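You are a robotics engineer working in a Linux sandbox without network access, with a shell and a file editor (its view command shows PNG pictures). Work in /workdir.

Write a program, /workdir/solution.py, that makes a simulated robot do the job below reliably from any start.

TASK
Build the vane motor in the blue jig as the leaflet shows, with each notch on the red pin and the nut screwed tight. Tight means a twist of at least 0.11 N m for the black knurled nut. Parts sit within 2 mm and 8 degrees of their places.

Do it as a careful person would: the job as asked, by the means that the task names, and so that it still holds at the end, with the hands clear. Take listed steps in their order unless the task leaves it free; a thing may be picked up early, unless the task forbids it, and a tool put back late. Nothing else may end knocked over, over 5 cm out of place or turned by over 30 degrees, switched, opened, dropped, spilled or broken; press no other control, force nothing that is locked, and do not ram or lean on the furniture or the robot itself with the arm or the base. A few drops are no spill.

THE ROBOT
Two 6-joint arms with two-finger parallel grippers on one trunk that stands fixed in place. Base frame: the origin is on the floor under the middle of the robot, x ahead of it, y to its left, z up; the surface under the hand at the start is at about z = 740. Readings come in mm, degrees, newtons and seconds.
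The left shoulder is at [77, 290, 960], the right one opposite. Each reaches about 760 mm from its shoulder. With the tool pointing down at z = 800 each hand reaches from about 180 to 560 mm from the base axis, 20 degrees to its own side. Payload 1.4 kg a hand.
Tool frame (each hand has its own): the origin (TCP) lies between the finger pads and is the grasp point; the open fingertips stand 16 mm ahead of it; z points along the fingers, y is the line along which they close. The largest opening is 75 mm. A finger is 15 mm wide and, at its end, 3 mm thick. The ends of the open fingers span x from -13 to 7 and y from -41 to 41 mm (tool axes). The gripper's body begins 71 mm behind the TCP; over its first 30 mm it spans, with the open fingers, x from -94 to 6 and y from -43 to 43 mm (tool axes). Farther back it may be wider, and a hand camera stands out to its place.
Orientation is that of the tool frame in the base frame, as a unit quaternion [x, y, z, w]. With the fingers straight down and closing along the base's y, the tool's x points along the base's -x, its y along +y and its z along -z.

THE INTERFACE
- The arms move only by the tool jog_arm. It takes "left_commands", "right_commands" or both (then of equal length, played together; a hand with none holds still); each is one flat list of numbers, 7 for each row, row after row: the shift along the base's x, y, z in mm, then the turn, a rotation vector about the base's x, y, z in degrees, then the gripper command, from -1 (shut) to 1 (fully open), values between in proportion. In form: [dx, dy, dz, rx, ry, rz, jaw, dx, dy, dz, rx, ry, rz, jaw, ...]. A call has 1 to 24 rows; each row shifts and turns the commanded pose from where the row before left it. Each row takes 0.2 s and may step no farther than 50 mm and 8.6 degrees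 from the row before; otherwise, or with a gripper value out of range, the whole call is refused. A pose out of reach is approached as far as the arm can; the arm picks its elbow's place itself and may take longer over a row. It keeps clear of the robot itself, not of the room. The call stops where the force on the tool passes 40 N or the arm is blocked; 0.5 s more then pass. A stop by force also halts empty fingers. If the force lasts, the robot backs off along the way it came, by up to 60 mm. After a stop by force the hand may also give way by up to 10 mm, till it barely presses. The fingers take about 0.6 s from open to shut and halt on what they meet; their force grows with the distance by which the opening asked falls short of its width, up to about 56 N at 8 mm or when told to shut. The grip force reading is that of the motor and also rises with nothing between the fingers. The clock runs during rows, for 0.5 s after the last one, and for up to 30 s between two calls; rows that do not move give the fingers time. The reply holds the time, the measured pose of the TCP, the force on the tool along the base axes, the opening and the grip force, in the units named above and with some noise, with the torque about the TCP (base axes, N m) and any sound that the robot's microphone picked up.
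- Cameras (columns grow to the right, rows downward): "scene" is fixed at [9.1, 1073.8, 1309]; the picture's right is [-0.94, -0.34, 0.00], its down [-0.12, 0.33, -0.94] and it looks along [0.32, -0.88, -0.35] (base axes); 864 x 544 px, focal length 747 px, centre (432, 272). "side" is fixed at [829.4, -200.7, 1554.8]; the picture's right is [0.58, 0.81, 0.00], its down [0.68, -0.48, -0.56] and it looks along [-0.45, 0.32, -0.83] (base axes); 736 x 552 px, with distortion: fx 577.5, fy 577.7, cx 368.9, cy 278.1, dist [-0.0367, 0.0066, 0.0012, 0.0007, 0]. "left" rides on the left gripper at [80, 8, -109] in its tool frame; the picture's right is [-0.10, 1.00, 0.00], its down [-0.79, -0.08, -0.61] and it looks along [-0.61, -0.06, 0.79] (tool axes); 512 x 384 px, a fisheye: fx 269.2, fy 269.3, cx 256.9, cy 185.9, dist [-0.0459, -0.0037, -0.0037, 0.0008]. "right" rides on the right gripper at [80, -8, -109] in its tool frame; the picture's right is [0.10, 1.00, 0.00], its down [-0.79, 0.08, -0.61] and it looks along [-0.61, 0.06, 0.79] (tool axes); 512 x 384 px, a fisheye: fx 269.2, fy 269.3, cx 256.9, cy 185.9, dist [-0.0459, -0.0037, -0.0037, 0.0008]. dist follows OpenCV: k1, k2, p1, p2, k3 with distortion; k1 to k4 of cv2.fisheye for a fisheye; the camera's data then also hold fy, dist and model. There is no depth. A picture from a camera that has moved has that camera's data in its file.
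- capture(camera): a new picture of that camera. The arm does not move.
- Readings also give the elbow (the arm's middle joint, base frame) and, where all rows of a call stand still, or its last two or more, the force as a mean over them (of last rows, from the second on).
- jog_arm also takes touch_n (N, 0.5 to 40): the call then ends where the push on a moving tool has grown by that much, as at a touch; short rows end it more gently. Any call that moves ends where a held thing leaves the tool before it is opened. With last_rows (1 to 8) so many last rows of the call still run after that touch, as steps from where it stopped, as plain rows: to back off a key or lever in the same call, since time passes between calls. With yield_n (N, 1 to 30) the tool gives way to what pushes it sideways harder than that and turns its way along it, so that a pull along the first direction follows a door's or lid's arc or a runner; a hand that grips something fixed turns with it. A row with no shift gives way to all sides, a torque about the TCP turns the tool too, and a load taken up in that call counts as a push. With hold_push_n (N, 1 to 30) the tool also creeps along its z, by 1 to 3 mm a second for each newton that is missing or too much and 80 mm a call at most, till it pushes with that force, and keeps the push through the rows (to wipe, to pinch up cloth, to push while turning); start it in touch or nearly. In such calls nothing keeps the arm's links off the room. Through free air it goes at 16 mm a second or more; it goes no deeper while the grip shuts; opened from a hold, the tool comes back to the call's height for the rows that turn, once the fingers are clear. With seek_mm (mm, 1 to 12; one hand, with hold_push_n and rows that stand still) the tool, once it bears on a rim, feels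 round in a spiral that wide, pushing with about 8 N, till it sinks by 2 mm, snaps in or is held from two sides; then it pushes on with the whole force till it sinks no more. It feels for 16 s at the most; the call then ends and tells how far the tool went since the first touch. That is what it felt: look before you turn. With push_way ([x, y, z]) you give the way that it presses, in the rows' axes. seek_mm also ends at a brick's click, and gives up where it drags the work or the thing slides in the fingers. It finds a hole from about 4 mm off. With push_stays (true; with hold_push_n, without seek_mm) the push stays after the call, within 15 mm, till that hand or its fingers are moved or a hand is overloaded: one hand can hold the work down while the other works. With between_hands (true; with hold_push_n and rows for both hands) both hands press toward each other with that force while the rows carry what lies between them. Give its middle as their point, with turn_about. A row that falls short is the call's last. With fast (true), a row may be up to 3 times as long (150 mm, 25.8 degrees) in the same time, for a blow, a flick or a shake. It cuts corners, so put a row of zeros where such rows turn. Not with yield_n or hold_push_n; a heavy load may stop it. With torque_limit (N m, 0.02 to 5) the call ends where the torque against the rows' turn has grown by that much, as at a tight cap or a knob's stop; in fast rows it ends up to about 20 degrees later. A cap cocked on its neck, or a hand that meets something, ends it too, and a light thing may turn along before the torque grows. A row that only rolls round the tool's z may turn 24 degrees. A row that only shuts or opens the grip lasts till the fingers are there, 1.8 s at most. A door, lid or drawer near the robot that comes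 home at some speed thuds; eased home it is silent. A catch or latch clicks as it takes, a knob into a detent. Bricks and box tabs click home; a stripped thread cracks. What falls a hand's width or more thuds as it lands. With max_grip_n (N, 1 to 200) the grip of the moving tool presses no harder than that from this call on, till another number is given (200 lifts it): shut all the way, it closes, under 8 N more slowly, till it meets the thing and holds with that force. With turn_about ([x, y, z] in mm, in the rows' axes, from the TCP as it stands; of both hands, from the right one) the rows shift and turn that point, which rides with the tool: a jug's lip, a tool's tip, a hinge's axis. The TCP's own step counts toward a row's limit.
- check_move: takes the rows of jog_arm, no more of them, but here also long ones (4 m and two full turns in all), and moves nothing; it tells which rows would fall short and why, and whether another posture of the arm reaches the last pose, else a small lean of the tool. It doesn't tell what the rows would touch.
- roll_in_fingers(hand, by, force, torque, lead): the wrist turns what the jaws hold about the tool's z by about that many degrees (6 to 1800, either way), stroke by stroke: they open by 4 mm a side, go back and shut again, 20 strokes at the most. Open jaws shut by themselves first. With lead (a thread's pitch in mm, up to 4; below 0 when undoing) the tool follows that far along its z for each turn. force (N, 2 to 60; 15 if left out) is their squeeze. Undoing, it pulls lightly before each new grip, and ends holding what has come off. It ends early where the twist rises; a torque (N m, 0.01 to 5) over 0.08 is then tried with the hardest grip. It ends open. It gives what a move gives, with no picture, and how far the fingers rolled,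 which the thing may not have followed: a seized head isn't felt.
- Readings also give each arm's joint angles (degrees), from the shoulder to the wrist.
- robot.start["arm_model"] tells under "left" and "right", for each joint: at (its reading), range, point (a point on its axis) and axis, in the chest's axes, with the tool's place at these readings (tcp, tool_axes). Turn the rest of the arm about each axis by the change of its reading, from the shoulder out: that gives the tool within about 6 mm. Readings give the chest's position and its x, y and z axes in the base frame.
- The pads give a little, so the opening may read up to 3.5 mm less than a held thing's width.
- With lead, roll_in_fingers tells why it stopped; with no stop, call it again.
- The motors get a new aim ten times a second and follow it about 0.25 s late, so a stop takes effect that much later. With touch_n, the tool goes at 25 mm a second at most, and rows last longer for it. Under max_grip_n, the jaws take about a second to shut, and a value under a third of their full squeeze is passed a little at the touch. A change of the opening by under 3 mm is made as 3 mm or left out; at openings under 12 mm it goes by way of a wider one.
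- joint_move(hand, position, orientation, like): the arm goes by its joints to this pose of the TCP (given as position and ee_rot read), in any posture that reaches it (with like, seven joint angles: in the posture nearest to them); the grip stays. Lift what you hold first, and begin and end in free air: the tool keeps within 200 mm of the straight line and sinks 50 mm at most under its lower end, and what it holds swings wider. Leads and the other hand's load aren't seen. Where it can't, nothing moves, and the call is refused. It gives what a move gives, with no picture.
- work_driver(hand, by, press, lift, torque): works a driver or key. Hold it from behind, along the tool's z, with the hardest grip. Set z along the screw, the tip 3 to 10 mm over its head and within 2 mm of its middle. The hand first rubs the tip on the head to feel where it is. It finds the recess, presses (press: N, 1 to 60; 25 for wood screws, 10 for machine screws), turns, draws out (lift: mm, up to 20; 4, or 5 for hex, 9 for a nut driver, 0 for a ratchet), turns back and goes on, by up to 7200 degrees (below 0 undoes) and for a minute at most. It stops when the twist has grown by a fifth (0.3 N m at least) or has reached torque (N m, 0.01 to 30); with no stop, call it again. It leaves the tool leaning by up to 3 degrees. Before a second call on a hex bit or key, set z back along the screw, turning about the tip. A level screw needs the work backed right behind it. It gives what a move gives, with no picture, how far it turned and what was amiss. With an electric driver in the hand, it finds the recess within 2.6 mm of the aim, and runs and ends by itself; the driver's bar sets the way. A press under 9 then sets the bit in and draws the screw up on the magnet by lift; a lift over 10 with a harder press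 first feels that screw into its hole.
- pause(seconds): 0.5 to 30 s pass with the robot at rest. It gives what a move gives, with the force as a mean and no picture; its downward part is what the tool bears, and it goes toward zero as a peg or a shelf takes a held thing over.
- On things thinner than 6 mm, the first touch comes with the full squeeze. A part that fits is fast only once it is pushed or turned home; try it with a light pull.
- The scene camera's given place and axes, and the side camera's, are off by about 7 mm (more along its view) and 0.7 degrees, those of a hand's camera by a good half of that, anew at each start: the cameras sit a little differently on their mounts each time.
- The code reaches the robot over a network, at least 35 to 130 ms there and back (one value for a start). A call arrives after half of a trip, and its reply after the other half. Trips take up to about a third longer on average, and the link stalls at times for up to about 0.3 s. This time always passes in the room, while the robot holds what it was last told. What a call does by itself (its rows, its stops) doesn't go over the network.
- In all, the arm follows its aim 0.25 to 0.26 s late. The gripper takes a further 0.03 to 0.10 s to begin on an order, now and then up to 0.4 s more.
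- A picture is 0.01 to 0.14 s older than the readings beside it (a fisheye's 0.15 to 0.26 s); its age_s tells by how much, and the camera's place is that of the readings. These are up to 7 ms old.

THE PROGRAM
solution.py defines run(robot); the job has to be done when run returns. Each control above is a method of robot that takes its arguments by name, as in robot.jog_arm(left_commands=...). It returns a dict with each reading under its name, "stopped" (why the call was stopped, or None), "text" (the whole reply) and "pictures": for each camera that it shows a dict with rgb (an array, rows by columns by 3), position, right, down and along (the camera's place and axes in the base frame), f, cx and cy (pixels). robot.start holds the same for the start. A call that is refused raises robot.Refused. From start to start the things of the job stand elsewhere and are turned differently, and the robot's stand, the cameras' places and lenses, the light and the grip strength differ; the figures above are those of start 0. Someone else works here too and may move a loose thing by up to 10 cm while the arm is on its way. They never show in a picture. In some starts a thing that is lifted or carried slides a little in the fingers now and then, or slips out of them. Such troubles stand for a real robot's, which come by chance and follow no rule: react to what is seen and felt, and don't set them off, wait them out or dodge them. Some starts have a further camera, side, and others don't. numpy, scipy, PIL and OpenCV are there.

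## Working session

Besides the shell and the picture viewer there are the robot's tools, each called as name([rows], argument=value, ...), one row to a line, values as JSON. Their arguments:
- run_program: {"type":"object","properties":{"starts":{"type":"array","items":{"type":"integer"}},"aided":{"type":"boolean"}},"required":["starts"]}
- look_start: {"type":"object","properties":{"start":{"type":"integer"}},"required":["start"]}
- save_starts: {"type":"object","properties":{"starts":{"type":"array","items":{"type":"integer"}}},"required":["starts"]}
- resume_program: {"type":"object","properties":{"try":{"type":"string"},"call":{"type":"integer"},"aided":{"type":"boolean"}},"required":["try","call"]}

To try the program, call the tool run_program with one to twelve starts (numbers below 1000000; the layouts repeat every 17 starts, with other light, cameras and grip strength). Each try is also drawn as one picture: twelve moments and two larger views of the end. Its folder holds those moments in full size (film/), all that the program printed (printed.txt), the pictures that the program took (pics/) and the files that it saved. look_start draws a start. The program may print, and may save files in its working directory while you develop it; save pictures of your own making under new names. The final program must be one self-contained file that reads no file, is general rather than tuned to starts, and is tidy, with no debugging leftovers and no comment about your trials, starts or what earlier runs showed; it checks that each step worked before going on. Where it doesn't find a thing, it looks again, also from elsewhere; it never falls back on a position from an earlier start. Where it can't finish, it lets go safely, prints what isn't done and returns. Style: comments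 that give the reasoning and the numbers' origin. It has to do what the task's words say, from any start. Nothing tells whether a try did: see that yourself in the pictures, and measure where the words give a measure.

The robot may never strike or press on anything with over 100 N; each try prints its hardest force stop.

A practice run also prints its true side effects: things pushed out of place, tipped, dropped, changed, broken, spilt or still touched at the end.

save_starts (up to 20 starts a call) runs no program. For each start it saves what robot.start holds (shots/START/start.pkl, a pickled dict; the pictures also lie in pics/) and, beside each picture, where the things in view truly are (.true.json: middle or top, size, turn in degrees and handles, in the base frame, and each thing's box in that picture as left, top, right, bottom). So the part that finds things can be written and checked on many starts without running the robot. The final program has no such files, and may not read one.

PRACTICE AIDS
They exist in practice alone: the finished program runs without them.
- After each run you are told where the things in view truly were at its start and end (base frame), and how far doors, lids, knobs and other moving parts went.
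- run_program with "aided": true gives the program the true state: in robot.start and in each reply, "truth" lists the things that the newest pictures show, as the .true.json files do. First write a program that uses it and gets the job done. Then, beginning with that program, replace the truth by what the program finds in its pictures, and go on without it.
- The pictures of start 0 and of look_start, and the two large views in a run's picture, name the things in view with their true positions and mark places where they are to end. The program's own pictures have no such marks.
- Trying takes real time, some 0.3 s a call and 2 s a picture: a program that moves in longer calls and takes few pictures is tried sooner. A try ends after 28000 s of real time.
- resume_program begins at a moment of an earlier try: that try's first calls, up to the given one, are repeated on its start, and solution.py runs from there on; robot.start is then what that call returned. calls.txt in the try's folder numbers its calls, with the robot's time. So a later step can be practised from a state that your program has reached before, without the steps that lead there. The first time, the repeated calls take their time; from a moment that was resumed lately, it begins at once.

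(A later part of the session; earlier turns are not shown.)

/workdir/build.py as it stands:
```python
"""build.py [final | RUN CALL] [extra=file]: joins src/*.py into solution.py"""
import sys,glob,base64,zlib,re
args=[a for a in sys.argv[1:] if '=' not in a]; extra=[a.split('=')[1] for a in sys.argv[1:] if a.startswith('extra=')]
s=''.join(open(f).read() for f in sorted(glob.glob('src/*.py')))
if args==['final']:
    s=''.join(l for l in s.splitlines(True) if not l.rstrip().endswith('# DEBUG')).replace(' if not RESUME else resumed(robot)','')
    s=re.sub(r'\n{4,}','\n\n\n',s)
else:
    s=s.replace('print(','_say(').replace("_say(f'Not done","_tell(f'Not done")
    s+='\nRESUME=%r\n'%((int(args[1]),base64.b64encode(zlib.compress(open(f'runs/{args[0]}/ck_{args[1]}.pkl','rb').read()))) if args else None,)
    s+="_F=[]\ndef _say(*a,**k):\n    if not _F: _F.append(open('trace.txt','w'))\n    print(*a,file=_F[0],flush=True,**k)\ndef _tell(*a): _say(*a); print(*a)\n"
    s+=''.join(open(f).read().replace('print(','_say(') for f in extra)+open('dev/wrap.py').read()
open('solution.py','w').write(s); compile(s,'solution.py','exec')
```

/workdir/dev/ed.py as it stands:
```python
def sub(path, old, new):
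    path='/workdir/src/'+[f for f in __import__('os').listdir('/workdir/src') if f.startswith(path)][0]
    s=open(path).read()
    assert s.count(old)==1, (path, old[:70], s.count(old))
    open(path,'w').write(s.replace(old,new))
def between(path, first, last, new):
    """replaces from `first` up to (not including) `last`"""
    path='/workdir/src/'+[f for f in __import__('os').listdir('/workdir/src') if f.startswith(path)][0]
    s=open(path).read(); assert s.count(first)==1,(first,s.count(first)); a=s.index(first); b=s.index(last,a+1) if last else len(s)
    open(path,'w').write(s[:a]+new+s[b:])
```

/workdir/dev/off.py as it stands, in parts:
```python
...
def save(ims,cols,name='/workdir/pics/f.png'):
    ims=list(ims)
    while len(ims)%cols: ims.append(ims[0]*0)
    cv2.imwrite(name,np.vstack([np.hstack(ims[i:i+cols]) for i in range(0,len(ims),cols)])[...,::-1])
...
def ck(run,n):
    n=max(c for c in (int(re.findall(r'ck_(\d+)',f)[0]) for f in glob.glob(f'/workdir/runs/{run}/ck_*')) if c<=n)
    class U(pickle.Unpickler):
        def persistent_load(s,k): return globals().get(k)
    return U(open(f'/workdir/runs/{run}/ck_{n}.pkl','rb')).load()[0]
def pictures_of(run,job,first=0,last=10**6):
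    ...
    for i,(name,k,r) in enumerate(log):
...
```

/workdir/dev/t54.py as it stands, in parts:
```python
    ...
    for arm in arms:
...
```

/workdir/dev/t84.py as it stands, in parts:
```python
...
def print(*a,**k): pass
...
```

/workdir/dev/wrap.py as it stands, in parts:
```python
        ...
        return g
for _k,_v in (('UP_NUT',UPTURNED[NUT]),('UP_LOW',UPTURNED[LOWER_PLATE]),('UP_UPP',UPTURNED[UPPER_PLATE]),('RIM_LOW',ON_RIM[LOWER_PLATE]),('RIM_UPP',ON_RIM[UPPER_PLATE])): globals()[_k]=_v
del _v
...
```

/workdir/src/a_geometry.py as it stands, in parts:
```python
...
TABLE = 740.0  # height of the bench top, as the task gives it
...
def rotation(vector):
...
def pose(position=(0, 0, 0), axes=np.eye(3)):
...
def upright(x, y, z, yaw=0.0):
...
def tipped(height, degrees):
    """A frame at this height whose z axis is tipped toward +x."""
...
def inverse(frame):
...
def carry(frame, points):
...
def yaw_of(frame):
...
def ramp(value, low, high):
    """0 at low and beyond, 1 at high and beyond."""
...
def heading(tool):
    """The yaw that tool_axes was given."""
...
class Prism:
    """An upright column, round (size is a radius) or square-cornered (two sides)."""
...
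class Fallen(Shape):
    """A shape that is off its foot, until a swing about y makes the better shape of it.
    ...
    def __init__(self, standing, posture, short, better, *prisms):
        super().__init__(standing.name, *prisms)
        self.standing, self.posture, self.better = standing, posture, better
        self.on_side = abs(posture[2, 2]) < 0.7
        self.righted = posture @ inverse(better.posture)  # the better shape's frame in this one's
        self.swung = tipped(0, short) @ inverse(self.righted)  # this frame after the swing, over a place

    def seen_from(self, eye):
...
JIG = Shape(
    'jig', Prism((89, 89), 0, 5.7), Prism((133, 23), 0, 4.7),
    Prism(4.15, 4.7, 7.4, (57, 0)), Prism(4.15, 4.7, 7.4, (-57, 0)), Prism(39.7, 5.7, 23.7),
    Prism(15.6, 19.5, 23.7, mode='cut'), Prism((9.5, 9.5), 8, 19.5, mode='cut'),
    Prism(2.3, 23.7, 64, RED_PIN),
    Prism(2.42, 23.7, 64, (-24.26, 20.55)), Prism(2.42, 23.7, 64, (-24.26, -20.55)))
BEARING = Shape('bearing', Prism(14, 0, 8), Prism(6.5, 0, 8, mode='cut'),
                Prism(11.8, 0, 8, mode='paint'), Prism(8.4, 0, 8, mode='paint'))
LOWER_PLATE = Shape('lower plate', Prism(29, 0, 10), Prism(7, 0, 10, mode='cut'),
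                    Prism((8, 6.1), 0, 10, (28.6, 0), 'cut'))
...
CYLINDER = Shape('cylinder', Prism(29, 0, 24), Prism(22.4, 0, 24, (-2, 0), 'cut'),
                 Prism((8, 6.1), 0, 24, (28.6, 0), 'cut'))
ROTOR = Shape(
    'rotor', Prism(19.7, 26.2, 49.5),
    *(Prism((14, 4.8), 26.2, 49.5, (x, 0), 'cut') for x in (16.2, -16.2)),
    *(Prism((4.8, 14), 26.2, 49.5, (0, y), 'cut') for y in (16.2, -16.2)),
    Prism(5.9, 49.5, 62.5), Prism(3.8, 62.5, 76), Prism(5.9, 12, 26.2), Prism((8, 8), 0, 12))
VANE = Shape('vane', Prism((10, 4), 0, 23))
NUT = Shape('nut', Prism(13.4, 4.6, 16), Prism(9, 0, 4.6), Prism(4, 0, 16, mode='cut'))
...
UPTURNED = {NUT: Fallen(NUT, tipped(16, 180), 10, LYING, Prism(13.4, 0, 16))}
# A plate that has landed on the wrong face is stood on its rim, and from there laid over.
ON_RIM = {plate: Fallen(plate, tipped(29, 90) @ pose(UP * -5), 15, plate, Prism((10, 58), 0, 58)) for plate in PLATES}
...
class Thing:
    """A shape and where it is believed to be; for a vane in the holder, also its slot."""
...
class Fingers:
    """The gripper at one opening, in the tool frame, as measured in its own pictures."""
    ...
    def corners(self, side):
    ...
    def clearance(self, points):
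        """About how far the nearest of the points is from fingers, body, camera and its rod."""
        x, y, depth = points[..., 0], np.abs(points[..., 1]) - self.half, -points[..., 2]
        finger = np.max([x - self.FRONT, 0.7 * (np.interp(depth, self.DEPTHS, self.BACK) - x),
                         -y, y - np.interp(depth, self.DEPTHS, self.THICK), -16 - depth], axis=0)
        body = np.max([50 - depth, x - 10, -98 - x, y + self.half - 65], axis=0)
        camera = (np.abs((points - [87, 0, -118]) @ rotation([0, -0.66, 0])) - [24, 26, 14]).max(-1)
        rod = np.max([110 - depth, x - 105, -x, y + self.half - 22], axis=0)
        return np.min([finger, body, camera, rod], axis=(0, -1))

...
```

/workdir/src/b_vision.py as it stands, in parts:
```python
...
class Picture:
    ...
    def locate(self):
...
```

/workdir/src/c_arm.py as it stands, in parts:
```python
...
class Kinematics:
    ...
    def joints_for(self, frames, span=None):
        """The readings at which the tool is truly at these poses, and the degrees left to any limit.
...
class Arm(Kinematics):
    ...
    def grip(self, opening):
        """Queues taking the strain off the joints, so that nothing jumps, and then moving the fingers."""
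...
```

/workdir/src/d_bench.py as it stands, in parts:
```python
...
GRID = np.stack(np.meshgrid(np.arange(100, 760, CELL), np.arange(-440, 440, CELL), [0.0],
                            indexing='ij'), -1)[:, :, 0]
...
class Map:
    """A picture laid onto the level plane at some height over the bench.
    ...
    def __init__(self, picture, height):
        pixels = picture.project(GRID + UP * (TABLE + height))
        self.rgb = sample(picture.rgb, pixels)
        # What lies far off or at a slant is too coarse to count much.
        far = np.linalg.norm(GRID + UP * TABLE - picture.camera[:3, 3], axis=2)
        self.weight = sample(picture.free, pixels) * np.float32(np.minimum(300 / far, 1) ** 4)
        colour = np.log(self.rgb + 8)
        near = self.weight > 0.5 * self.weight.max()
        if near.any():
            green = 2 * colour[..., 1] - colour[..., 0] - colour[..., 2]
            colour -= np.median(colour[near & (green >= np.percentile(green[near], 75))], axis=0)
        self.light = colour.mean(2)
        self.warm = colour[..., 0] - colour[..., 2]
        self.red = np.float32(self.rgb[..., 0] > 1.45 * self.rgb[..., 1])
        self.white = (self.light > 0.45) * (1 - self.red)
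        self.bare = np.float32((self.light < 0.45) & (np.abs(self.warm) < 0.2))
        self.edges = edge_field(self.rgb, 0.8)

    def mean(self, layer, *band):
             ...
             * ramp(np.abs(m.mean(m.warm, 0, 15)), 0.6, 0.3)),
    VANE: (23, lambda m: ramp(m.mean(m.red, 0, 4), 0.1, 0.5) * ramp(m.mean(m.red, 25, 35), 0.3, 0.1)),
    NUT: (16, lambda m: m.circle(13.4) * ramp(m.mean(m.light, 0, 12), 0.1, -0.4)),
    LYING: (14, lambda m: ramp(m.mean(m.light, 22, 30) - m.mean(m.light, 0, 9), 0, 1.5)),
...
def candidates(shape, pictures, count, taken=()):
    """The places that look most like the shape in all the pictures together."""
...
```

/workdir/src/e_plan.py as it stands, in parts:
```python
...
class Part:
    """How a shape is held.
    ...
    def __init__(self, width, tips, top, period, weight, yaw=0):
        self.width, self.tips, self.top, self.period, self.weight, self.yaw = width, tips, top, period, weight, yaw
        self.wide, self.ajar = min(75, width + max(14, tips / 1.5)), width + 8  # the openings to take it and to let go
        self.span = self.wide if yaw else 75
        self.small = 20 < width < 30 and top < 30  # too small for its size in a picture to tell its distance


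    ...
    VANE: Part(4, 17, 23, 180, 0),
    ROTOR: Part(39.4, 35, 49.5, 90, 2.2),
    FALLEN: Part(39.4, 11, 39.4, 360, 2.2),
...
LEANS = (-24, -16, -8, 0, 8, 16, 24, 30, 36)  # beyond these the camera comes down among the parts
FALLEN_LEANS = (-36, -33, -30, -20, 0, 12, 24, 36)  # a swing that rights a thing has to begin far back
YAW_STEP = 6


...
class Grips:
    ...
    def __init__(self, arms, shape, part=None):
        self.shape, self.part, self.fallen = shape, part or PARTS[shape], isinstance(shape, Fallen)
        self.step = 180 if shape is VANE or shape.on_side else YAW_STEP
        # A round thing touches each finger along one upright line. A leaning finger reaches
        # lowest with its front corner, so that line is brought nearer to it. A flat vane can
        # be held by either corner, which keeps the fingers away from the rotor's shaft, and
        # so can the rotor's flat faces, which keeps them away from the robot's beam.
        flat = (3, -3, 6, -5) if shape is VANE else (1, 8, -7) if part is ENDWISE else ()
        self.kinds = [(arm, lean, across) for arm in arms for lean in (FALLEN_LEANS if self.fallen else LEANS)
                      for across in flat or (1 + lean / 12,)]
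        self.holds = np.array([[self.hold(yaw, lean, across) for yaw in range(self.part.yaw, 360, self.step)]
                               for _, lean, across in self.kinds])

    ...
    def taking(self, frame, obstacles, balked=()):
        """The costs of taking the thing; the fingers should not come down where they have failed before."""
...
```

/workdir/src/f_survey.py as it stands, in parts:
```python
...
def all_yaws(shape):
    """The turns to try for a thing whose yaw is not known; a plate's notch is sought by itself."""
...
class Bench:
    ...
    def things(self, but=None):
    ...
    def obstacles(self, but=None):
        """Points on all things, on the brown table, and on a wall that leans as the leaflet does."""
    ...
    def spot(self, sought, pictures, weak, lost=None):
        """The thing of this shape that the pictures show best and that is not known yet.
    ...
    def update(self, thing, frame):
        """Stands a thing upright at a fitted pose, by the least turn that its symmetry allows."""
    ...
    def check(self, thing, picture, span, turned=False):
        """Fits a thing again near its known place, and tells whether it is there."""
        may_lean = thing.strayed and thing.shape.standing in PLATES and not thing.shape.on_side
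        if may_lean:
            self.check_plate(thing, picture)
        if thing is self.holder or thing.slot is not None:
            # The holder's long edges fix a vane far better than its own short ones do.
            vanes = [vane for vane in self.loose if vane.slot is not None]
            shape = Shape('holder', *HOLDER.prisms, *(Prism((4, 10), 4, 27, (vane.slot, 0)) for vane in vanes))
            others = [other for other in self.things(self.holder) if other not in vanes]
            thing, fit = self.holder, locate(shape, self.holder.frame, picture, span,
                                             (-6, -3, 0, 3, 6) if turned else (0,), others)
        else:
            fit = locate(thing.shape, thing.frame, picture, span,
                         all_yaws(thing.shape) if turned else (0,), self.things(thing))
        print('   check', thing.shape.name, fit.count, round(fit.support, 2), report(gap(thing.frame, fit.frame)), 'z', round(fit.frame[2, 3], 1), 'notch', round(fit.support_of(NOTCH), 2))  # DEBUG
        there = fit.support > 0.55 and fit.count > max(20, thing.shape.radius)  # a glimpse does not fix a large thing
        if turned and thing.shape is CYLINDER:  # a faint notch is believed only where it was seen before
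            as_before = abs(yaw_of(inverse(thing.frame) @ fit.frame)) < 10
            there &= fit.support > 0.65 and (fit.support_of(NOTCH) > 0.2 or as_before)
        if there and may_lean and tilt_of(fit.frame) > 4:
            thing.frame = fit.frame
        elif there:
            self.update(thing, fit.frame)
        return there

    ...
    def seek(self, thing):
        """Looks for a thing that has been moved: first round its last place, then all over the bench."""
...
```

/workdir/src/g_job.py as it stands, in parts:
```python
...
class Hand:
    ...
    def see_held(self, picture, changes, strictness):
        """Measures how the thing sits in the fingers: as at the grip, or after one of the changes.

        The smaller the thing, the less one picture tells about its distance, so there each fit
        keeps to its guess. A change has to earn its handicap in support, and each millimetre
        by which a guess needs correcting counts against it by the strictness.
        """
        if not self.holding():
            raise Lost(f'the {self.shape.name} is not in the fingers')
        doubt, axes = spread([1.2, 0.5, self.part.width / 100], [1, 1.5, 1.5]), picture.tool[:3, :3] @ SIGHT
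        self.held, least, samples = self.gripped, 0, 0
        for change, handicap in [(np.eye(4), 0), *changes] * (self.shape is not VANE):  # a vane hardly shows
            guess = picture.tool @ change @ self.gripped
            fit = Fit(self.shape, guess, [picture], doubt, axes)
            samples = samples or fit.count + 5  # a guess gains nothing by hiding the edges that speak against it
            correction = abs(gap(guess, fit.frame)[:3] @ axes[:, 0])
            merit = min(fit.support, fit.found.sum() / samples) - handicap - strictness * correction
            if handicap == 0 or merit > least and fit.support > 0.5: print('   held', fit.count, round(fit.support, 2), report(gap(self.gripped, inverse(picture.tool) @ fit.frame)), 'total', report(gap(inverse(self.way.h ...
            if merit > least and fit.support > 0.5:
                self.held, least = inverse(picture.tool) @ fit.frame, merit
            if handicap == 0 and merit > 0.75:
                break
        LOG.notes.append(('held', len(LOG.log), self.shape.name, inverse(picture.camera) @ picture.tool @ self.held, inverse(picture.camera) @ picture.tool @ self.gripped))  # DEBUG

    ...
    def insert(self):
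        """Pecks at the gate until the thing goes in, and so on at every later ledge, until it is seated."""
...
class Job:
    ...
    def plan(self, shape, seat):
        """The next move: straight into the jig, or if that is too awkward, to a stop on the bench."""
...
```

View /workdir/pics/f.png

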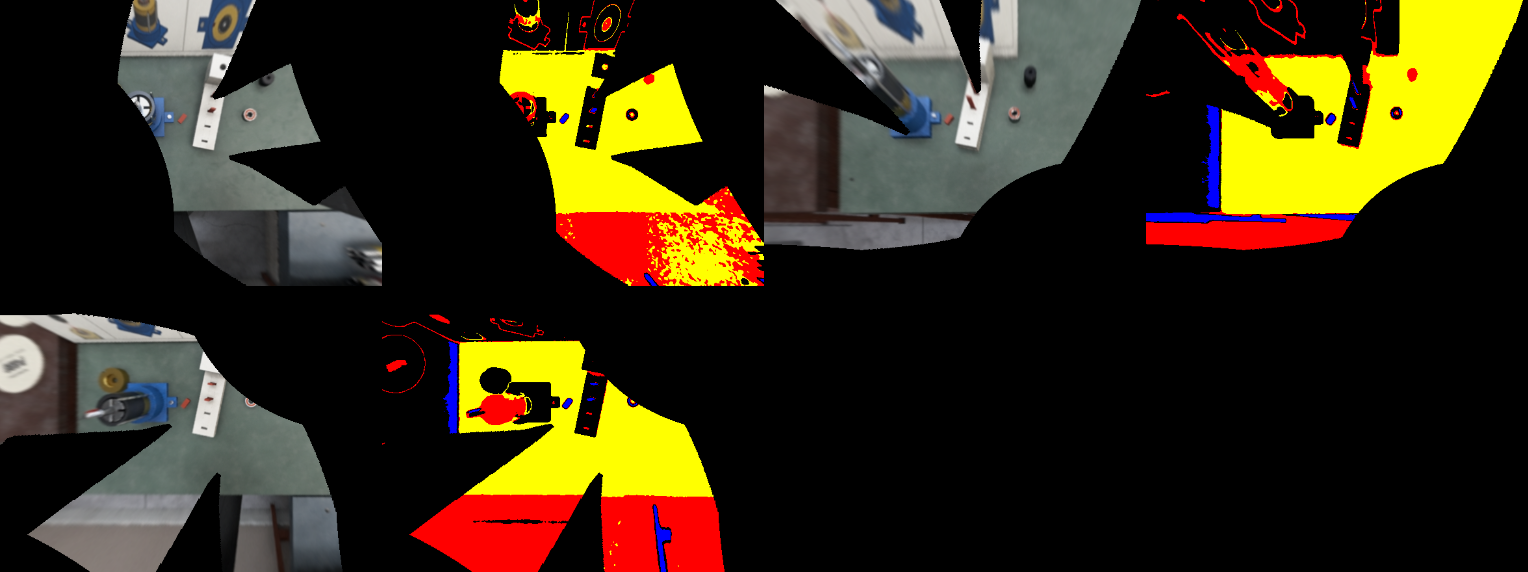

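```bash
cd /workdir && python3 - <<'EOF'
exec(open('dev/ed.py').read())
sub('d','''        near = self.weight > 0.5 * self.weight.max()
        if near.any():
            green = 2 * colour[..., 1] - colour[..., 0] - colour[..., 2]
            colour -= np.median(colour[near & (green >= np.percentile(green[near], 75))], axis=0)
''','''        near, greenness = self.weight > 0.5 * self.weight.max(), np.float32([-1, 2, -1])
        if near.any():
            green = colour[near] @ greenness
            colour -= np.median(colour[near][green >= np.percentile(green, 75)], axis=0)
''')
sub('d','''        self.bare = np.float32((self.light < 0.45) & (np.abs(self.warm) < 0.2))
''','''        green = cv2.GaussianBlur(colour @ greenness, (0, 0), 1) > -0.14  # the grey floor has about -0.2
        self.bare = np.float32(green & (self.light < 0.45) & (np.abs(self.warm) < 0.2))
''')
sub('f','''        else:
            fit = locate(thing.shape, thing.frame, picture, span,
                         all_yaws(thing.shape) if turned else (0,), self.things(thing))
''','''        else:
            shape = NUT if turned and thing.shape is UPTURNED[NUT] else thing.shape  # the boss shows only near by
            fit = locate(shape, thing.frame, picture, span, all_yaws(shape) if turned else (0,), self.things(thing))
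''')
EOF
(timeout 520 python3 dev/t55.py 047_start251,047_start252,047_start253,047_start254,047_start255,047_start256,047_start257,047_start258,047_start259 > /tmp/a.txt 2>&1 &
timeout 520 python3 dev/t55.py 047_start260,047_start261,047_start262,045_start246,045_start247,045_start248,045_start249,045_start250 > /tmp/b.txt 2>&1; wait); cat /tmp/a.txt /tmp/b.txt
```

```text
047_start251 16 16 None [('upper plate', 1, -13)]    pockets [np.float64(0.03), np.float64(0.37)] 69
047_start252 16 17 None []    pockets [np.float64(0.05), np.float64(0.5)] 57
047_start253 16 18 None []    pockets [np.float64(0.03), np.float64(0.42)] 61
047_start254 16 18 None []    pockets [np.float64(0.02), np.float64(0.44)] 62
047_start255 16 16 None [('upper plate', 2, -40)]    pockets [np.float64(0.04), np.float64(0.5)] 63
047_start256 18 18 None [('upper plate', 1, -164)]    pockets [np.float64(0.42), np.float64(0.04)] 199
047_start260 16 18 None []    pockets [np.float64(0.05), np.float64(0.5)] 55
047_start261 16 21 None []    pockets [np.float64(0.02), np.float64(0.53)] 59
047_start262 16 18 None []    pockets [np.float64(0.02), np.float64(0.5)] 58
045_start246 16 19 None []    pockets [np.float64(0.04), np.float64(0.42)] 57
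045_start247 16 17 None []    pockets [np.float64(0.04), np.float64(0.38)] 62
045_start248 16 18 None []    pockets [np.float64(0.02), np.float64(0.46)] 63
045_start249 16 17 None [('rotor', 1, 13)]    pockets [np.float64(0.55), np.float64(0.03)] 66
045_start250 16 17 None []    pockets [np.float64(0.03), np.float64(0.36)] 65
```

```bash
cd /workdir && sed -n 1,60p runs/047_start256/trace.txt | grep -v "cal \|notch" | cut -c1-160 | head -30; cat > dev/t92.py <<'EOF'
exec(open('/workdir/dev/off.py').read())
run=sys.argv[1]; cks=sorted(int(re.findall(r'ck_(\d+)',f)[0]) for f in glob.glob(f'/workdir/runs/{run}/ck_*'))
job=ck(run,cks[0]); log,notes,pics=pictures_of(run,job,0,cks[0]); pics=list(pics.values())[:16]
for sh in (BEARING,NUT,ROTOR,CYLINDER,LOWER_PLATE): print(sh.name,[(round(float(s),2),p[:2,3]) for s,p in candidates(sh,pics,3,[Thing(JIG,job.bench.calibration.jig)])])
ims=[]
for p in pics[0:16:3]:
    m=Map(p,4); old=(m.light < 0.45) & (np.abs(m.warm) < 0.2)
    a=np.uint8(m.rgb*(m.weight>0)[...,None]); b=np.uint8(np.dstack([old*255,m.bare*255,m.red*255])*(m.weight>0)[...,None])
    ims+= [a[::-1,::-1],b[::-1,::-1]]
save([cv2.resize(i,None,fx=.5,fy=.5) for i in ims],4)
EOF
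python3 dev/t92.py 047_start256
```

```text
   drift 0.5 46
  jig views [8, 7]
     holder [478. -20.] 0.86 [(0.98, -1), (0.98, -1)] [0.98 0.98] 1.25
     holder [550. -23.] 0.53 [(0.82, 179), (0.84, 179)] [0.76 0.75] 0.25
     holder [601.  350.5] 0.45 [(0.47, -2), (0.48, 101)] [0.44 0.48] -0.67
     lower plate [589.  167.5] 0.74 [(0.85, 164), (0.86, 0)]  1.1
     lower plate [361.  233.5] 0.68 [(0.86, 94), (0.86, 96)]  1.03
     lower plate [302.5 310. ] 0.13 [(0.31, -129), (0.42, 0)]  -0.0
     upper plate [361.  233.5] 0.68 [(0.62, 94), (0.63, 96)]  0.8
     upper plate [302.5 310. ] 0.13 [(0.35, 0), (0.42, 0)]  0.02
     upper plate [758.5 104.5] 0.1 [(0.4, -6), (0.24, 0)]  -0.08
     bearing [ 461.5 -162.5] 0.69 [(0.91, 0), (0.91, 0)]  1.1
     bearing [329.5 -92. ] 0.62 [(0.56, 0), (0.92, 0)]  1.04
     bearing [478.   50.5] 0.23 [(0.35, 0), (0.31, 0)]  0.08
     bearing [329.5 -92. ] 0.62 [(0.56, 0), (0.92, 0)]  1.04
     bearing [478.   50.5] 0.23 [(0.35, 0), (0.31, 0)]  0.08
     bearing [529.  49.] 0.2 [(0.23, 0), (0.31, 0)]  0.0
     cylinder [400. 100.] 0.72 [(0.91, 127), (0.97, 129)]  1.16
     cylinder [596.5 -75.5] 0.23 [(0.42, 36), (0.41, 62)]  0.15
     cylinder [607. -23.] 0.23 [(0.35, 89), (0.39, -114)]  0.1
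     rotor [ 584.5 -119. ] 0.42 [(0.85, 2), (0.8, 91)]  0.74
     rotor [ 244. -122.] 0.28 [(0.47, 37), (0.29, 43)]  0.16
     rotor [190. -86.] 0.25 [(0.37, 61), (0.42, 64)]  0.14
    fallen rotor [ 610.  -120.5] 1.17 [(0.57, -10), (0.63, -67)] [0.47 0.54] 0.37
    fallen rotor [547.    8.5] 1.08 [(0.42, -13), (0.4, -9)] [0.41 0.41] -0.03
    fallen rotor [647.5  70. ] 1.07 [(0.45, 24), (0.44, 50)] [0.48 0.39] 0.18
    fallen rotor [ 610.  -120.5] 1.17 [(0.6, -22), (0.49, -67)] [0.55 0.48] 0.39
    fallen rotor [547.    8.5] 1.08 [(0.46, -90), (0.54, 17)] [0.37 0.4 ] -0.07
    fallen rotor [647.5  70. ] 1.07 [(0.48, -177), (0.43, -171)] [0.4  0.38] -0.07
     nut [497.5 200.5] 0.69 [(0.8, 0), (0.87, 0)]  1.02
bearing [(0.58, array([328. , -93.5])), (0.56, array([ 461.5, -162.5])), (0.24, array([478.,  52.]))]
nut [(0.71, array([497.5, 202. ])), (0.3, array([394.,  94.])), (0.29, array([415. ,  98.5]))]
rotor [(0.25, array([392.5,  76. ])), (0.24, array([379. , 104.5])), (0.22, array([556., -26.]))]
cylinder [(0.73, array([400., 100.])), (0.34, array([592., -23.])), (0.27, array([424. ,  -6.5]))]
lower plate [(0.75, array([589., 169.])), (0.7, array([361. , 233.5]))]
```

View /workdir/pics/f.png

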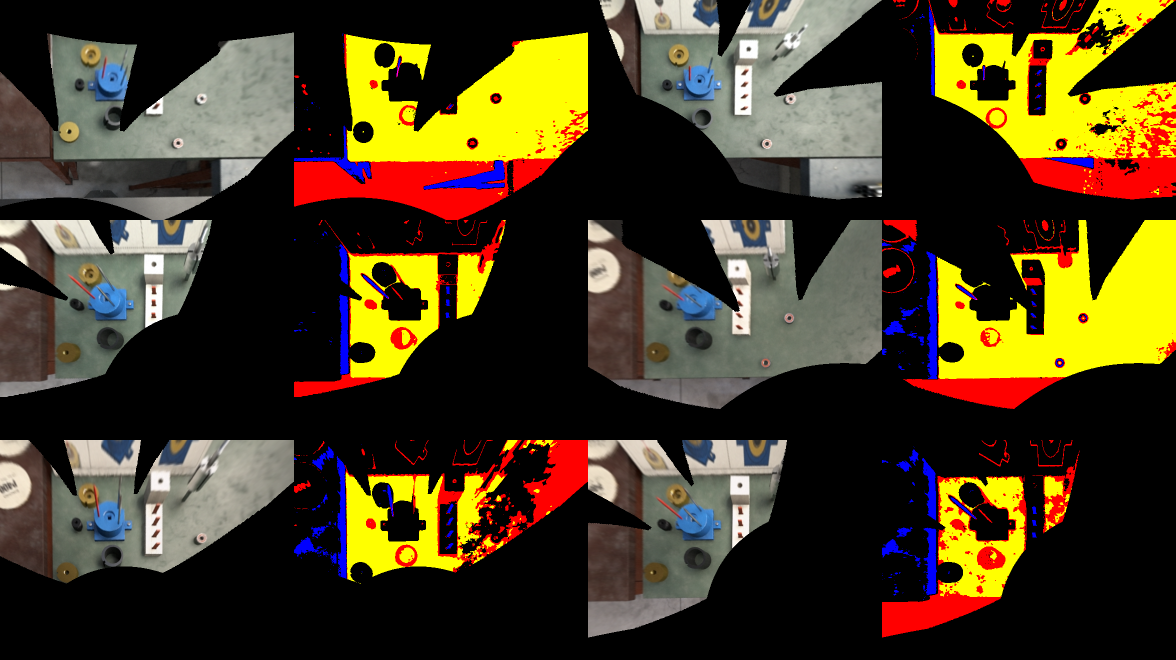

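```bash
cd /workdir && cp src_bak17/d_bench.py src/d_bench.py && cat > dev/t93.py <<'EOF'
exec(open('/workdir/dev/off.py').read())
run=sys.argv[1]; job=ck(run,int(sys.argv[2])); log,notes,pics=pictures_of(run,job,int(sys.argv[3]),int(sys.argv[4]))
for c,p in pics.items():
    m=Map(p,4); n,lab,st,ce=cv2.connectedComponentsWithStats(np.uint8(m.red*(m.weight>0)))
    print(c,[(GRID[int(ce[k][1]),int(ce[k][0])][:2].round().tolist(),int(st[k][4]),round(float(np.median(m.light[lab==k])),2),round(float(np.median(m.warm[lab==k])),2)) for k in range(1,n) if st[k][4]>25][:9])
EOF
python3 dev/t93.py 047_start255 171 174 181;  python3 dev/t93.py 047_start255 234 236 247; grep -n "def patch" -A25 dev/x*.py | tail -60
```

```text
177 [([112.0, -180.0], 134, -1.48, 0.54), ([486.0, 19.0], 107, -0.03, 0.8), ([505.0, -50.0], 45, -0.6, 0.79)]
179 [([256.0, 310.0], 2015, -1.11, 0.7), ([259.0, 8.0], 504, -1.47, 0.76), ([394.0, 283.0], 2438, -1.22, 0.63), ([482.0, 12.0], 124, 0.03, 0.75), ([522.0, -38.0], 86, -0.5, 0.74), ([558.0, -44.0], 41, -0.64, 0.75)]
181 [([172.0, -206.0], 893, -1.16, 0.69), ([520.0, 276.0], 1783, -1.21, 0.65), ([470.0, 226.0], 46, -0.16, 0.59), ([488.0, 10.0], 124, -0.1, 0.96), ([488.0, -137.0], 36, 0.22, 0.72), ([498.0, -42.0], 44, -0.25, 0.81), ([532.0, -50.0], 34, -0.08, 0.78)]
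236 [([206.0, -125.0], 2034, -1.52, 0.66), ([260.0, 289.0], 4350, -1.24, 0.64), ([242.0, 130.0], 115, -1.34, 0.73), ([481.0, 20.0], 68, -0.04, 0.78)]
240 [([266.0, -107.0], 138, -1.56, 0.62)]
242 [([199.0, -102.0], 1763, -1.54, 0.68), ([238.0, 226.0], 379, -1.2, 0.69), ([289.0, 283.0], 369, -1.46, 0.58), ([356.0, 280.0], 49, -1.42, 0.41), ([565.0, 115.0], 26, -0.88, 0.4), ([619.0, 103.0], 128, -0.58, 0.6)]
244 [([247.0, 127.0], 1172, -1.38, 0.72), ([334.0, 282.0], 983, -1.38, 0.76), ([486.0, 13.0], 120, 0.0, 0.77)]
247 [([252.0, 68.0], 1806, -1.54, 0.65), ([546.0, 68.0], 330, -1.03, 0.77)]
dev/x10.py:1:def patch(job):
dev/x10.py-2-    for t in job.bench.loose:
dev/x10.py-3-        if t.shape is UPPER_PLATE: t.strayed=True
```

```bash
cd /workdir && grep -l "== vane.* 740\.\] yaws" runs/*/trace.txt | head -20; grep -h "check vane" runs/*/trace.txt | head -30; cat dev/t90.py | head -30
```

```text
runs/032_start201/trace.txt
runs/034_start222/trace.txt
runs/045_start239/trace.txt
runs/047_start252/trace.txt
runs/047_start255/trace.txt
   check vane 72 0.81 [ 0.7 -7.4  0.   0.1 -0.  -2.1] z 741.0 notch 0.0
   check vane 32 0.84 [ 0.3 -0.6  0.3 -0.1  0.   0.5] z 741.2 notch 0.0
   check vane 31 0.86 [-0.2 -7.6  0.1  0.  -0.  -0.8] z 739.7 notch 0.0
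   check vane 58 0.92 [ 0.6 -1.3  0.5 -0.1  0.  -1.7] z 740.2 notch 0.0
   check vane 72 0.82 [ 0.  -7.5  0.2  0.3  0.   1.1] z 739.8 notch 0.0
   check vane 36 0.88 [ 0.2 -0.7 -0.2  0.  -0.  -1.2] z 739.7 notch 0.0
   check vane 53 0.91 [  1.1  -7.1   0.    0.    0.1 171.3] z 740.3 notch 0.0
   check vane 36 0.78 [ 1.4  0.2  0.2 -0.1  0.   6.4] z 740.5 notch 0.0
   check vane 29 0.29 [ 8.6 15.5  0.2 -0.   0.  81. ] z 740.2 notch 0.0
   check vane 51 0.66 [16.2 -3.5  0.1 -0.  -0.1 89.8] z 740.1 notch 0.0
import re,glob,collections
N=collections.Counter(); S=collections.defaultdict(list)
for run in sorted(glob.glob('runs/0[2-4]*')):
    k=int(run.split('/')[1][:3])
    if k not in (25,26,28,29,30,32,34,35,45): continue
    try: T=open(run+'/trace.txt').read()
    except: continue
    lifts=0
    for b in T.split('\n== ')[1:]:
        h=b.split('\n')[0]; name=h.split(' call')[0]
        if 'gripped' not in b or name=='spanner': continue
        if 'shut without' in b: continue
        N[name]+=1; lifts+=1
        if 'left the tool' in b or 'is not in the fingers' in b:
            g=re.search(r'gripped (\S+) (\S+)',b); m=re.search(r'total \[([^\]]*)\]',b); st=re.search(r'STOP call (\d+) stopped in row (\d+)',b)
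            S[name].append((run.split('/')[1],lifts,re.search(r'call (\d+) (\w+) \((-?\d+)',h).groups(),g.groups(),m and ' '.join(m[1].split()),st and st.groups()))
for n in N:
    print(n,N[n],len(S[n]))
    for s in S[n]: print('    ',*s)
```

```bash
cd /workdir && python3 - <<'EOF'
exec(open('dev/ed.py').read())
sub('a','''        self.swung = tipped(0, short) @ inverse(self.righted)  # this frame after the swing, over a place
''','''        # This frame after the swing, over a place.
        self.swung = pose(axes=rotation(np.radians(short) * self.righted[1, :3])) @ inverse(self.righted)
''')
sub('a','''# A plate that has landed''','''# A vane that has dropped lies on its face. It is stood up by its narrow sides; it would topple from 10 degrees on.
FLAT = Fallen(VANE, tipped(2, 90) @ upright(0, 0, -11.5, 90), 4, VANE, Prism((23, 10), 0, 4))
# A plate that has landed''')
sub('d','''    VANE: (23, lambda m: ramp(m.mean(m.red, 0, 4), 0.1, 0.5) * ramp(m.mean(m.red, 25, 35), 0.3, 0.1)),
''','''    VANE: (23, lambda m: ramp(m.mean(m.fibre, 0, 4), 0.1, 0.5) * ramp(m.mean(m.red, 25, 35), 0.3, 0.1)),
    FLAT: (4, lambda m: m.mean(m.fibre, 0, 6)),
''')
sub('d','''        self.white = ''','''        self.fibre = self.red * (self.light > -0.9)  # the red-brown furniture has -1.1 and less
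        self.white = ''')
sub('e','''self.small = 20 < width < 30 and top < 30''','''self.small = 4 < width < 30 and top < 30''')
sub('e','''    ROTOR: Part(''','''    FLAT: Part(10, 0, 4, 180, 0),
    ROTOR: Part(''')
sub('e','''        self.kinds = [(arm, lean, across) for arm in arms for lean in (FALLEN_LEANS if self.fallen else LEANS)
                      for across in flat or (1 + lean / 12,)]
''','''        # A lying vane is nipped near the end that is to go up, or the hand would meet the bench.
        leans, slope = (FLAT_LEANS, -1 / 9) if shape is FLAT else (FALLEN_LEANS if self.fallen else LEANS, 1 / 12)
        self.kinds = [(arm, lean, across) for arm in arms for lean in leans for across in flat or (1 + slope * lean,)]
''')
sub('e','''YAW_STEP = 6
''','''FLAT_LEANS = (*LEANS, 48)  # for so low a thing only the opposite swing has room, from 48 to -38
YAW_STEP = 6
''')
sub('g','''*changes] * (self.shape is not VANE):  # a vane hardly shows''','''*changes] * (self.shape.name != 'vane'):  # a vane hardly shows''')
EOF
sed -i "s/('RIM_UPP',ON_RIM\[UPPER_PLATE\]))/('RIM_UPP',ON_RIM[UPPER_PLATE]))/" dev/wrap.py
cat > dev/t94.py <<'EOF'
exec(open('/workdir/dev/off.py').read())
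class LOG: base=0; log=[]
def report(t): return t
run='047_start255'; job=ck(run,171+10); log,notes,pics=pictures_of(run,job,174,181); b=job.bench
v=[t for t in b.loose if t.shape is VANE and t.slot is None][0]
f=b.spot(VANE,list(pics.values()),False,v); print(f.shape is FLAT,f.frame[:3,3],yaw_of(f.frame))
v.shape=f.shape; b.update(v,f.frame)
t=time.time(); way=job.plan(FLAT,None); print(time.time()-t,way.arm.hand,way.grips.kinds[way.grip[0]][1:],way.cost,way.taking,way.seat.frame.round(2),[round(heading(f @ way.hold)) for f in (way.thing.frame, way.seat.frame)])
print(way.grips.taking(v.frame,b.obstacles(v)).T)
EOF
python3 dev/t94.py
```

```text
     vane [479.5 187. ] 0.49 [(0.34, 0), (0.0, 100)]  0.17
     vane [478. 196.] 0.48 [(0.61, 121), (0.09, 120)]  0.32
     vane [485.5  20.5] 0.35 [(0.56, 141), (0.36, 111)]  0.31
    fallen vane [487.   14.5] 0.83 [(0.9, -38), (0.82, -40)] [0.83 0.84] 1.25
    fallen vane [ 497.5 -126.5] 0.17 [(0.66, -61), (0.4, -19)] [0.29 0.53] 0.33
    fallen vane [472.  224.5] 0.16 [(0.11, -70), (0.64, -73)] [0.04 0.23] -0.56
True [487.93  13.21 740.  ] -39.88852815035725
14.066001892089844 left (8, 0.11111111111111116) 13.165453796348096 4.315453796348096 [[  1.   0.   0. 352.]
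 [  0.   1.   0.   4.]
 [  0.   0.   1. 740.]
 [  0.   0.   0.   1.]] [-40, 0]
[[ inf  inf  inf  inf 4.32  inf  inf  inf  inf  inf  inf  inf  inf  inf  inf  inf  inf  inf  inf  inf]
 [ inf  inf  inf  inf  inf  inf  inf  inf  inf  inf  inf  inf  inf  inf  inf  inf  inf  inf  inf  inf]]
```

```bash
cd /workdir && cat > dev/x20.py <<'EOF'
def patch(job):
    b=job.bench
    v=[t for t in b.loose if t.shape is VANE and t.slot is None][0]
    v.frame=upright(480,20,TABLE,0)
    b.loose.remove(v); b.loose.insert(0,v)
    b.corners[0,0]=300
    b.seek(v)
EOF
python3 build.py 047_start255 181 extra=dev/x20.py
```

```text
(no output)
```

resume_program(try="047_start255", call=181, aided=true)

```text
start 255: the program ran to its end; ended at 447 s after 20 calls; force stops 0; side effects: none; picture: runs/048_start255/film.png
truly, at the start (base frame, mm): ball bearing middle [503.0, -141.0, 744.0], turned -51.0 degrees; bronze end plate middle [451.0, 224.0, 745.0], turned -91.0 degrees; ball bearing middle [331.0, -7.0, 744.0], turned 112.0 degrees; bronze end plate middle [552.0, 177.0, 745.0], turned -141.0 degrees; dark motor cylinder middle [399.0, 75.0, 752.0], turned 69.0 degrees; slotted rotor middle [322.0, 137.0, 778.0], turned -178.0 degrees; fibre vane middle [543.0, -56.0, 755.0], turned -102.0 degrees; fibre vane middle [510.0, -49.0, 755.0], turned -102.0 degrees; fibre vane middle [477.0, -42.0, 755.0], turned -102.0 degrees; fibre vane middle [443.0, -35.0, 755.0], turned -102.0 degrees; black knurled nut middle [581.0, -177.0, 748.0], turned 7.0 degrees; blue tray middle [420.0, 572.0, 771.0], turned -90.0 degrees; nylon parts holder middle [522.0, -52.0, 756.0], turned 78.0 degrees; fine P400 sanding disc middle [590.0, 373.0, 761.0],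 turned 115.0 degrees; yellow-taped bundle middle [185.0, -480.0, 758.0], turned -179.0 degrees; wooden bar holder middle [603.0, 572.0, 768.0], turned -90.0 degrees
truly, at the end (base frame, mm): ball bearing middle [503.0, -141.0, 744.0], turned -51.0 degrees; bronze end plate middle [500.0, 100.0, 769.0], turned -90.0 degrees; ball bearing middle [500.0, 100.0, 765.0], turned -164.0 degrees; bronze end plate middle [552.0, 177.0, 745.0], turned -141.0 degrees; dark motor cylinder middle [501.0, 100.0, 786.0], turned -89.0 degrees; slotted rotor middle [500.0, 100.0, 786.0], turned -90.0 degrees; fibre vane middle [543.0, -56.0, 755.0], turned -102.0 degrees; fibre vane middle [510.0, -49.0, 755.0], turned -102.0 degrees; fibre vane middle [499.0, 114.0, 785.0], turned -90.0 degrees; fibre vane middle [497.0, 13.0, 742.0], turned -128.0 degrees; black knurled nut middle [581.0, -177.0, 748.0], turned 7.0 degrees; yellow-taped bundle middle [185.0, -480.0, 758.0], turned -179.0 degrees; red-taped bundle middle [115.0, -480.0, 758.0], turned -180.0 degrees; blue-taped bundle middle [45.0, -480.0, 758.0], turned 179.0 degrees; blue tray middle [420.0, 572.0, 771.0], turned -90.0 degrees; fine P400 sanding disc middle [590.0, 373.0, 761.0], turned 115.0 degrees
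truly, parts that move: brown tube carton front bottom flap turns from 90 (shut) to 0 (open) degrees: 0 at the start, 0 to 0 on the way, 0 at the end
Not done: fit the vane, fit the vane, fit the vane, fit the upper plate, fit the bearing, fit the nut, tighten the nut. Stopped because no arm can bring the vane to the jig.
calls 20 cpu 56
```

```bash
cd /workdir && cut -c1-200 runs/048_start255/trace.txt
```

```text
   drift 0.4 46
   drift 0.6 36
   drift 0.4 36
     vane [488.5  13. ] 0.5 [(0.56, 149), (0.66, 140)]  0.61
     vane [496.    8.5] 0.4 [(0.69, 134), (0.61, 157)]  0.55
     vane [548.5 128.5] 0.4 [(0.62, 30), (0.86, -1)]  0.64
    fallen vane [490.  13.] 0.87 [(0.94, -38), (0.93, -38)] [0.92 0.92] 1.49
    fallen vane [604.  125.5] 0.27 [(0.79, -2), (0.47, -59)] [0.33 0.3 ] -0.28
    fallen vane [584.5 127. ] 0.24 [(0.47, 75), (0.76, -1)] [0.35 0.33] -0.2
== vane off its foot call 194 right (8, 0.11111111111111116)  cost 13.4 at [488.  12.] to [352.   4. 740.] yaws [142, 0]
   drift 0.3 26
   check holder 234 0.92 [ 2.5  5.3 -2.1 -0.1 -0.2  0.3] z 741.8 notch 0.0
   ends -37 0.9 0.9
   ends 143 0.9 0.9
   check vane 43 0.9 [ 2.   5.   0.5 -0.   0.   0.9] z 740.5 notch 0.0
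Trying again, because no arm can bring the vane to the jig.
!! no arm can bring the vane to the jig
Not done: fit the vane, fit the vane, fit the vane, fit the upper plate, fit the bearing, fit the nut, tighten the nut. Stopped because no arm can bring the vane to the jig.
```

```bash
cd /workdir && cat >> dev/t94.py <<'EOF'
g=way.grips; obs=b.obstacles(v); obs=obs[np.linalg.norm(obs[:,:2]-v.frame[:2,3],axis=1)<200]
for (arm,lean,ac),holds in zip(g.kinds,g.holds):
    for k in (0,1):
        j,room=arm.joints_for(v.frame@holds[k],75); P=carry(inverse(v.frame@holds[k]),obs)
        c=Fingers(24).clearance(P[:,None]); i=c.argmin()
        print(arm.hand,lean,k,round(float(room),1),round(np.degrees(j[2])),round(c.min(),1),obs[i].round(),P[i].round(), round(Fingers(17).clearance(P),1))
EOF
sed -i 's/^t=time.time(); way=job.plan.*/way=Way(v,Grips(job.arms,FLAT),(0,0),None)/' dev/t94.py; python3 dev/t94.py | tail -40
```

```text
left -24 0 -inf 5 -10.3 [590. -44. 777.] [-88.  21. -60.] -10.3
left -24 1 -inf 111 -14.4 [461. 100. 798.] [-44. -50. -64.] -14.4
left -16 0 -inf 5 1.2 [591. -44. 777.] [-99.  22. -49.] 0.9
left -16 1 -inf 102 -9.5 [462. 107. 798.] [-59. -55. -59.] -9.5
left -8 0 -inf 5 4.6 [499. -25. 755.] [-29. -23.  -2.] 6.5
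left -8 1 -inf 91 -4.3 [468.  79. 804.] [-46. -38. -54.] -4.3
left 0 0 -inf 6 4.9 [492.  35. 745.] [12. 20. 11.] 6.6
left 0 1 -inf 77 -1.3 [486.  98. 810.] [-55. -64. -54.] -1.3
left 8 0 8.6 38 2.3 [513.  76. 804.] [ 12.  64. -49.] 2.3
left 8 1 -inf 59 0.7 [488.  99. 824.] [-66. -66. -59.] 0.7
left 16 0 34.0 63 -0.6 [509.  79. 804.] [  7.  64. -51.] -0.6
left 16 1 -inf 27 1.8 [490.  98. 824.] [-74. -67. -48.] 1.8
left 24 0 50.6 80 0.2 [509.  79. 804.] [ -3.  64. -50.] 0.2
left 24 1 -inf 37 4.9 [492.  35. 745.] [-12. -20.  19.] 6.4
left 30 0 60.8 90 -1.4 [482.  74. 798.] [  9.  43. -52.] -1.4
left 30 1 -inf 7 5.4 [492.  35. 745.] [-12. -20.  21.] 6.5
left 36 0 69.5 99 -4.7 [472.  76. 804.] [  5.  37. -62.] -4.7
left 36 1 -inf 5 -1.6 [606. -73. 777.] [ 97. -10. -95.] -1.6
left 48 0 61.0 113 -13.8 [468.  79. 804.] [ -7.  38. -64.] -13.8
left 48 1 -inf 5 -10.8 [602. -95. 775.] [  81.   10. -119.] -10.8
right -24 0 -inf 10 -10.3 [590. -44. 777.] [-88.  21. -60.] -10.3
right -24 1 17.5 47 -14.4 [461. 100. 798.] [-44. -50. -64.] -14.4
right -16 0 -inf 7 1.2 [591. -44. 777.] [-99.  22. -49.] 0.9
right -16 1 17.1 46 -9.5 [462. 107. 798.] [-59. -55. -59.] -9.5
right -8 0 -inf 39 4.6 [499. -25. 755.] [-29. -23.  -2.] 6.5
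right -8 1 14.7 44 -4.3 [468.  79. 804.] [-46. -38. -54.] -4.3
right 0 0 -inf 26 4.9 [492.  35. 745.] [12. 20. 11.] 6.6
right 0 1 10.1 39 -1.3 [486.  98. 810.] [-55. -64. -54.] -1.3
right 8 0 -6.0 23 2.3 [513.  76. 804.] [ 12.  64. -49.] 2.3
right 8 1 1.1 30 0.7 [488.  99. 824.] [-66. -66. -59.] 0.7
right 16 0 7.3 36 -0.6 [509.  79. 804.] [  7.  64. -51.] -0.6
right 16 1 -inf 3 1.8 [490.  98. 824.] [-74. -67. -48.] 1.8
right 24 0 13.8 43 0.2 [509.  79. 804.] [ -3.  64. -50.] 0.2
right 24 1 -inf 29 4.9 [492.  35. 745.] [-12. -20.  19.] 6.4
right 30 0 16.7 46 -1.4 [482.  74. 798.] [  9.  43. -52.] -1.4
right 30 1 -inf 9 5.4 [492.  35. 745.] [-12. -20.  21.] 6.5
right 36 0 18.6 48 -4.7 [472.  76. 804.] [  5.  37. -62.] -4.7
right 36 1 -inf 6 -1.6 [606. -73. 777.] [ 97. -10. -95.] -1.6
right 48 0 19.1 48 -13.8 [468.  79. 804.] [ -7.  38. -64.] -13.8
right 48 1 -inf 9 -10.8 [602. -95. 775.] [  81.   10. -119.] -10.8
```

```bash
cd /workdir && python3 - <<'EOF'
exec(open('dev/ed.py').read())
sub('a','''y + self.half - 65], axis=0)''','''y + self.half - 46 - 19 * (depth > 98)], axis=0)''')
EOF
python3 dev/t94.py | tail -40 | awk '$4!="-inf"' | cut -c1-40; python3 build.py 047_start255 181 extra=dev/x20.py
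```

```text
left 8 0 8.6 38 4.0 [492.  35. 745.] [10
left 16 0 34.0 63 3.0 [491.  35. 745.] [
left 24 0 50.6 80 0.9 [488.  73. 798.] [
left 30 0 60.8 90 -1.4 [482.  74. 798.] 
left 36 0 69.5 99 -4.7 [472.  76. 804.] 
left 48 0 61.0 113 -10.6 [468.  76. 804.
right -24 1 17.5 47 -10.6 [468.  76. 804
right -16 1 17.1 46 -8.9 [468.  78. 804.
right -8 1 14.7 44 -4.3 [468.  79. 804.]
right 0 1 10.1 39 0.6 [468.  76. 804.] [
right 8 0 -6.0 23 4.0 [492.  35. 745.] [
right 8 1 1.1 30 3.6 [491.  35. 745.] [-
right 16 0 7.3 36 3.0 [491.  35. 745.] [
right 24 0 13.8 43 0.9 [488.  73. 798.] 
right 30 0 16.7 46 -1.4 [482.  74. 798.]
right 36 0 18.6 48 -4.7 [472.  76. 804.]
right 48 0 19.1 48 -10.6 [468.  76. 804.
```

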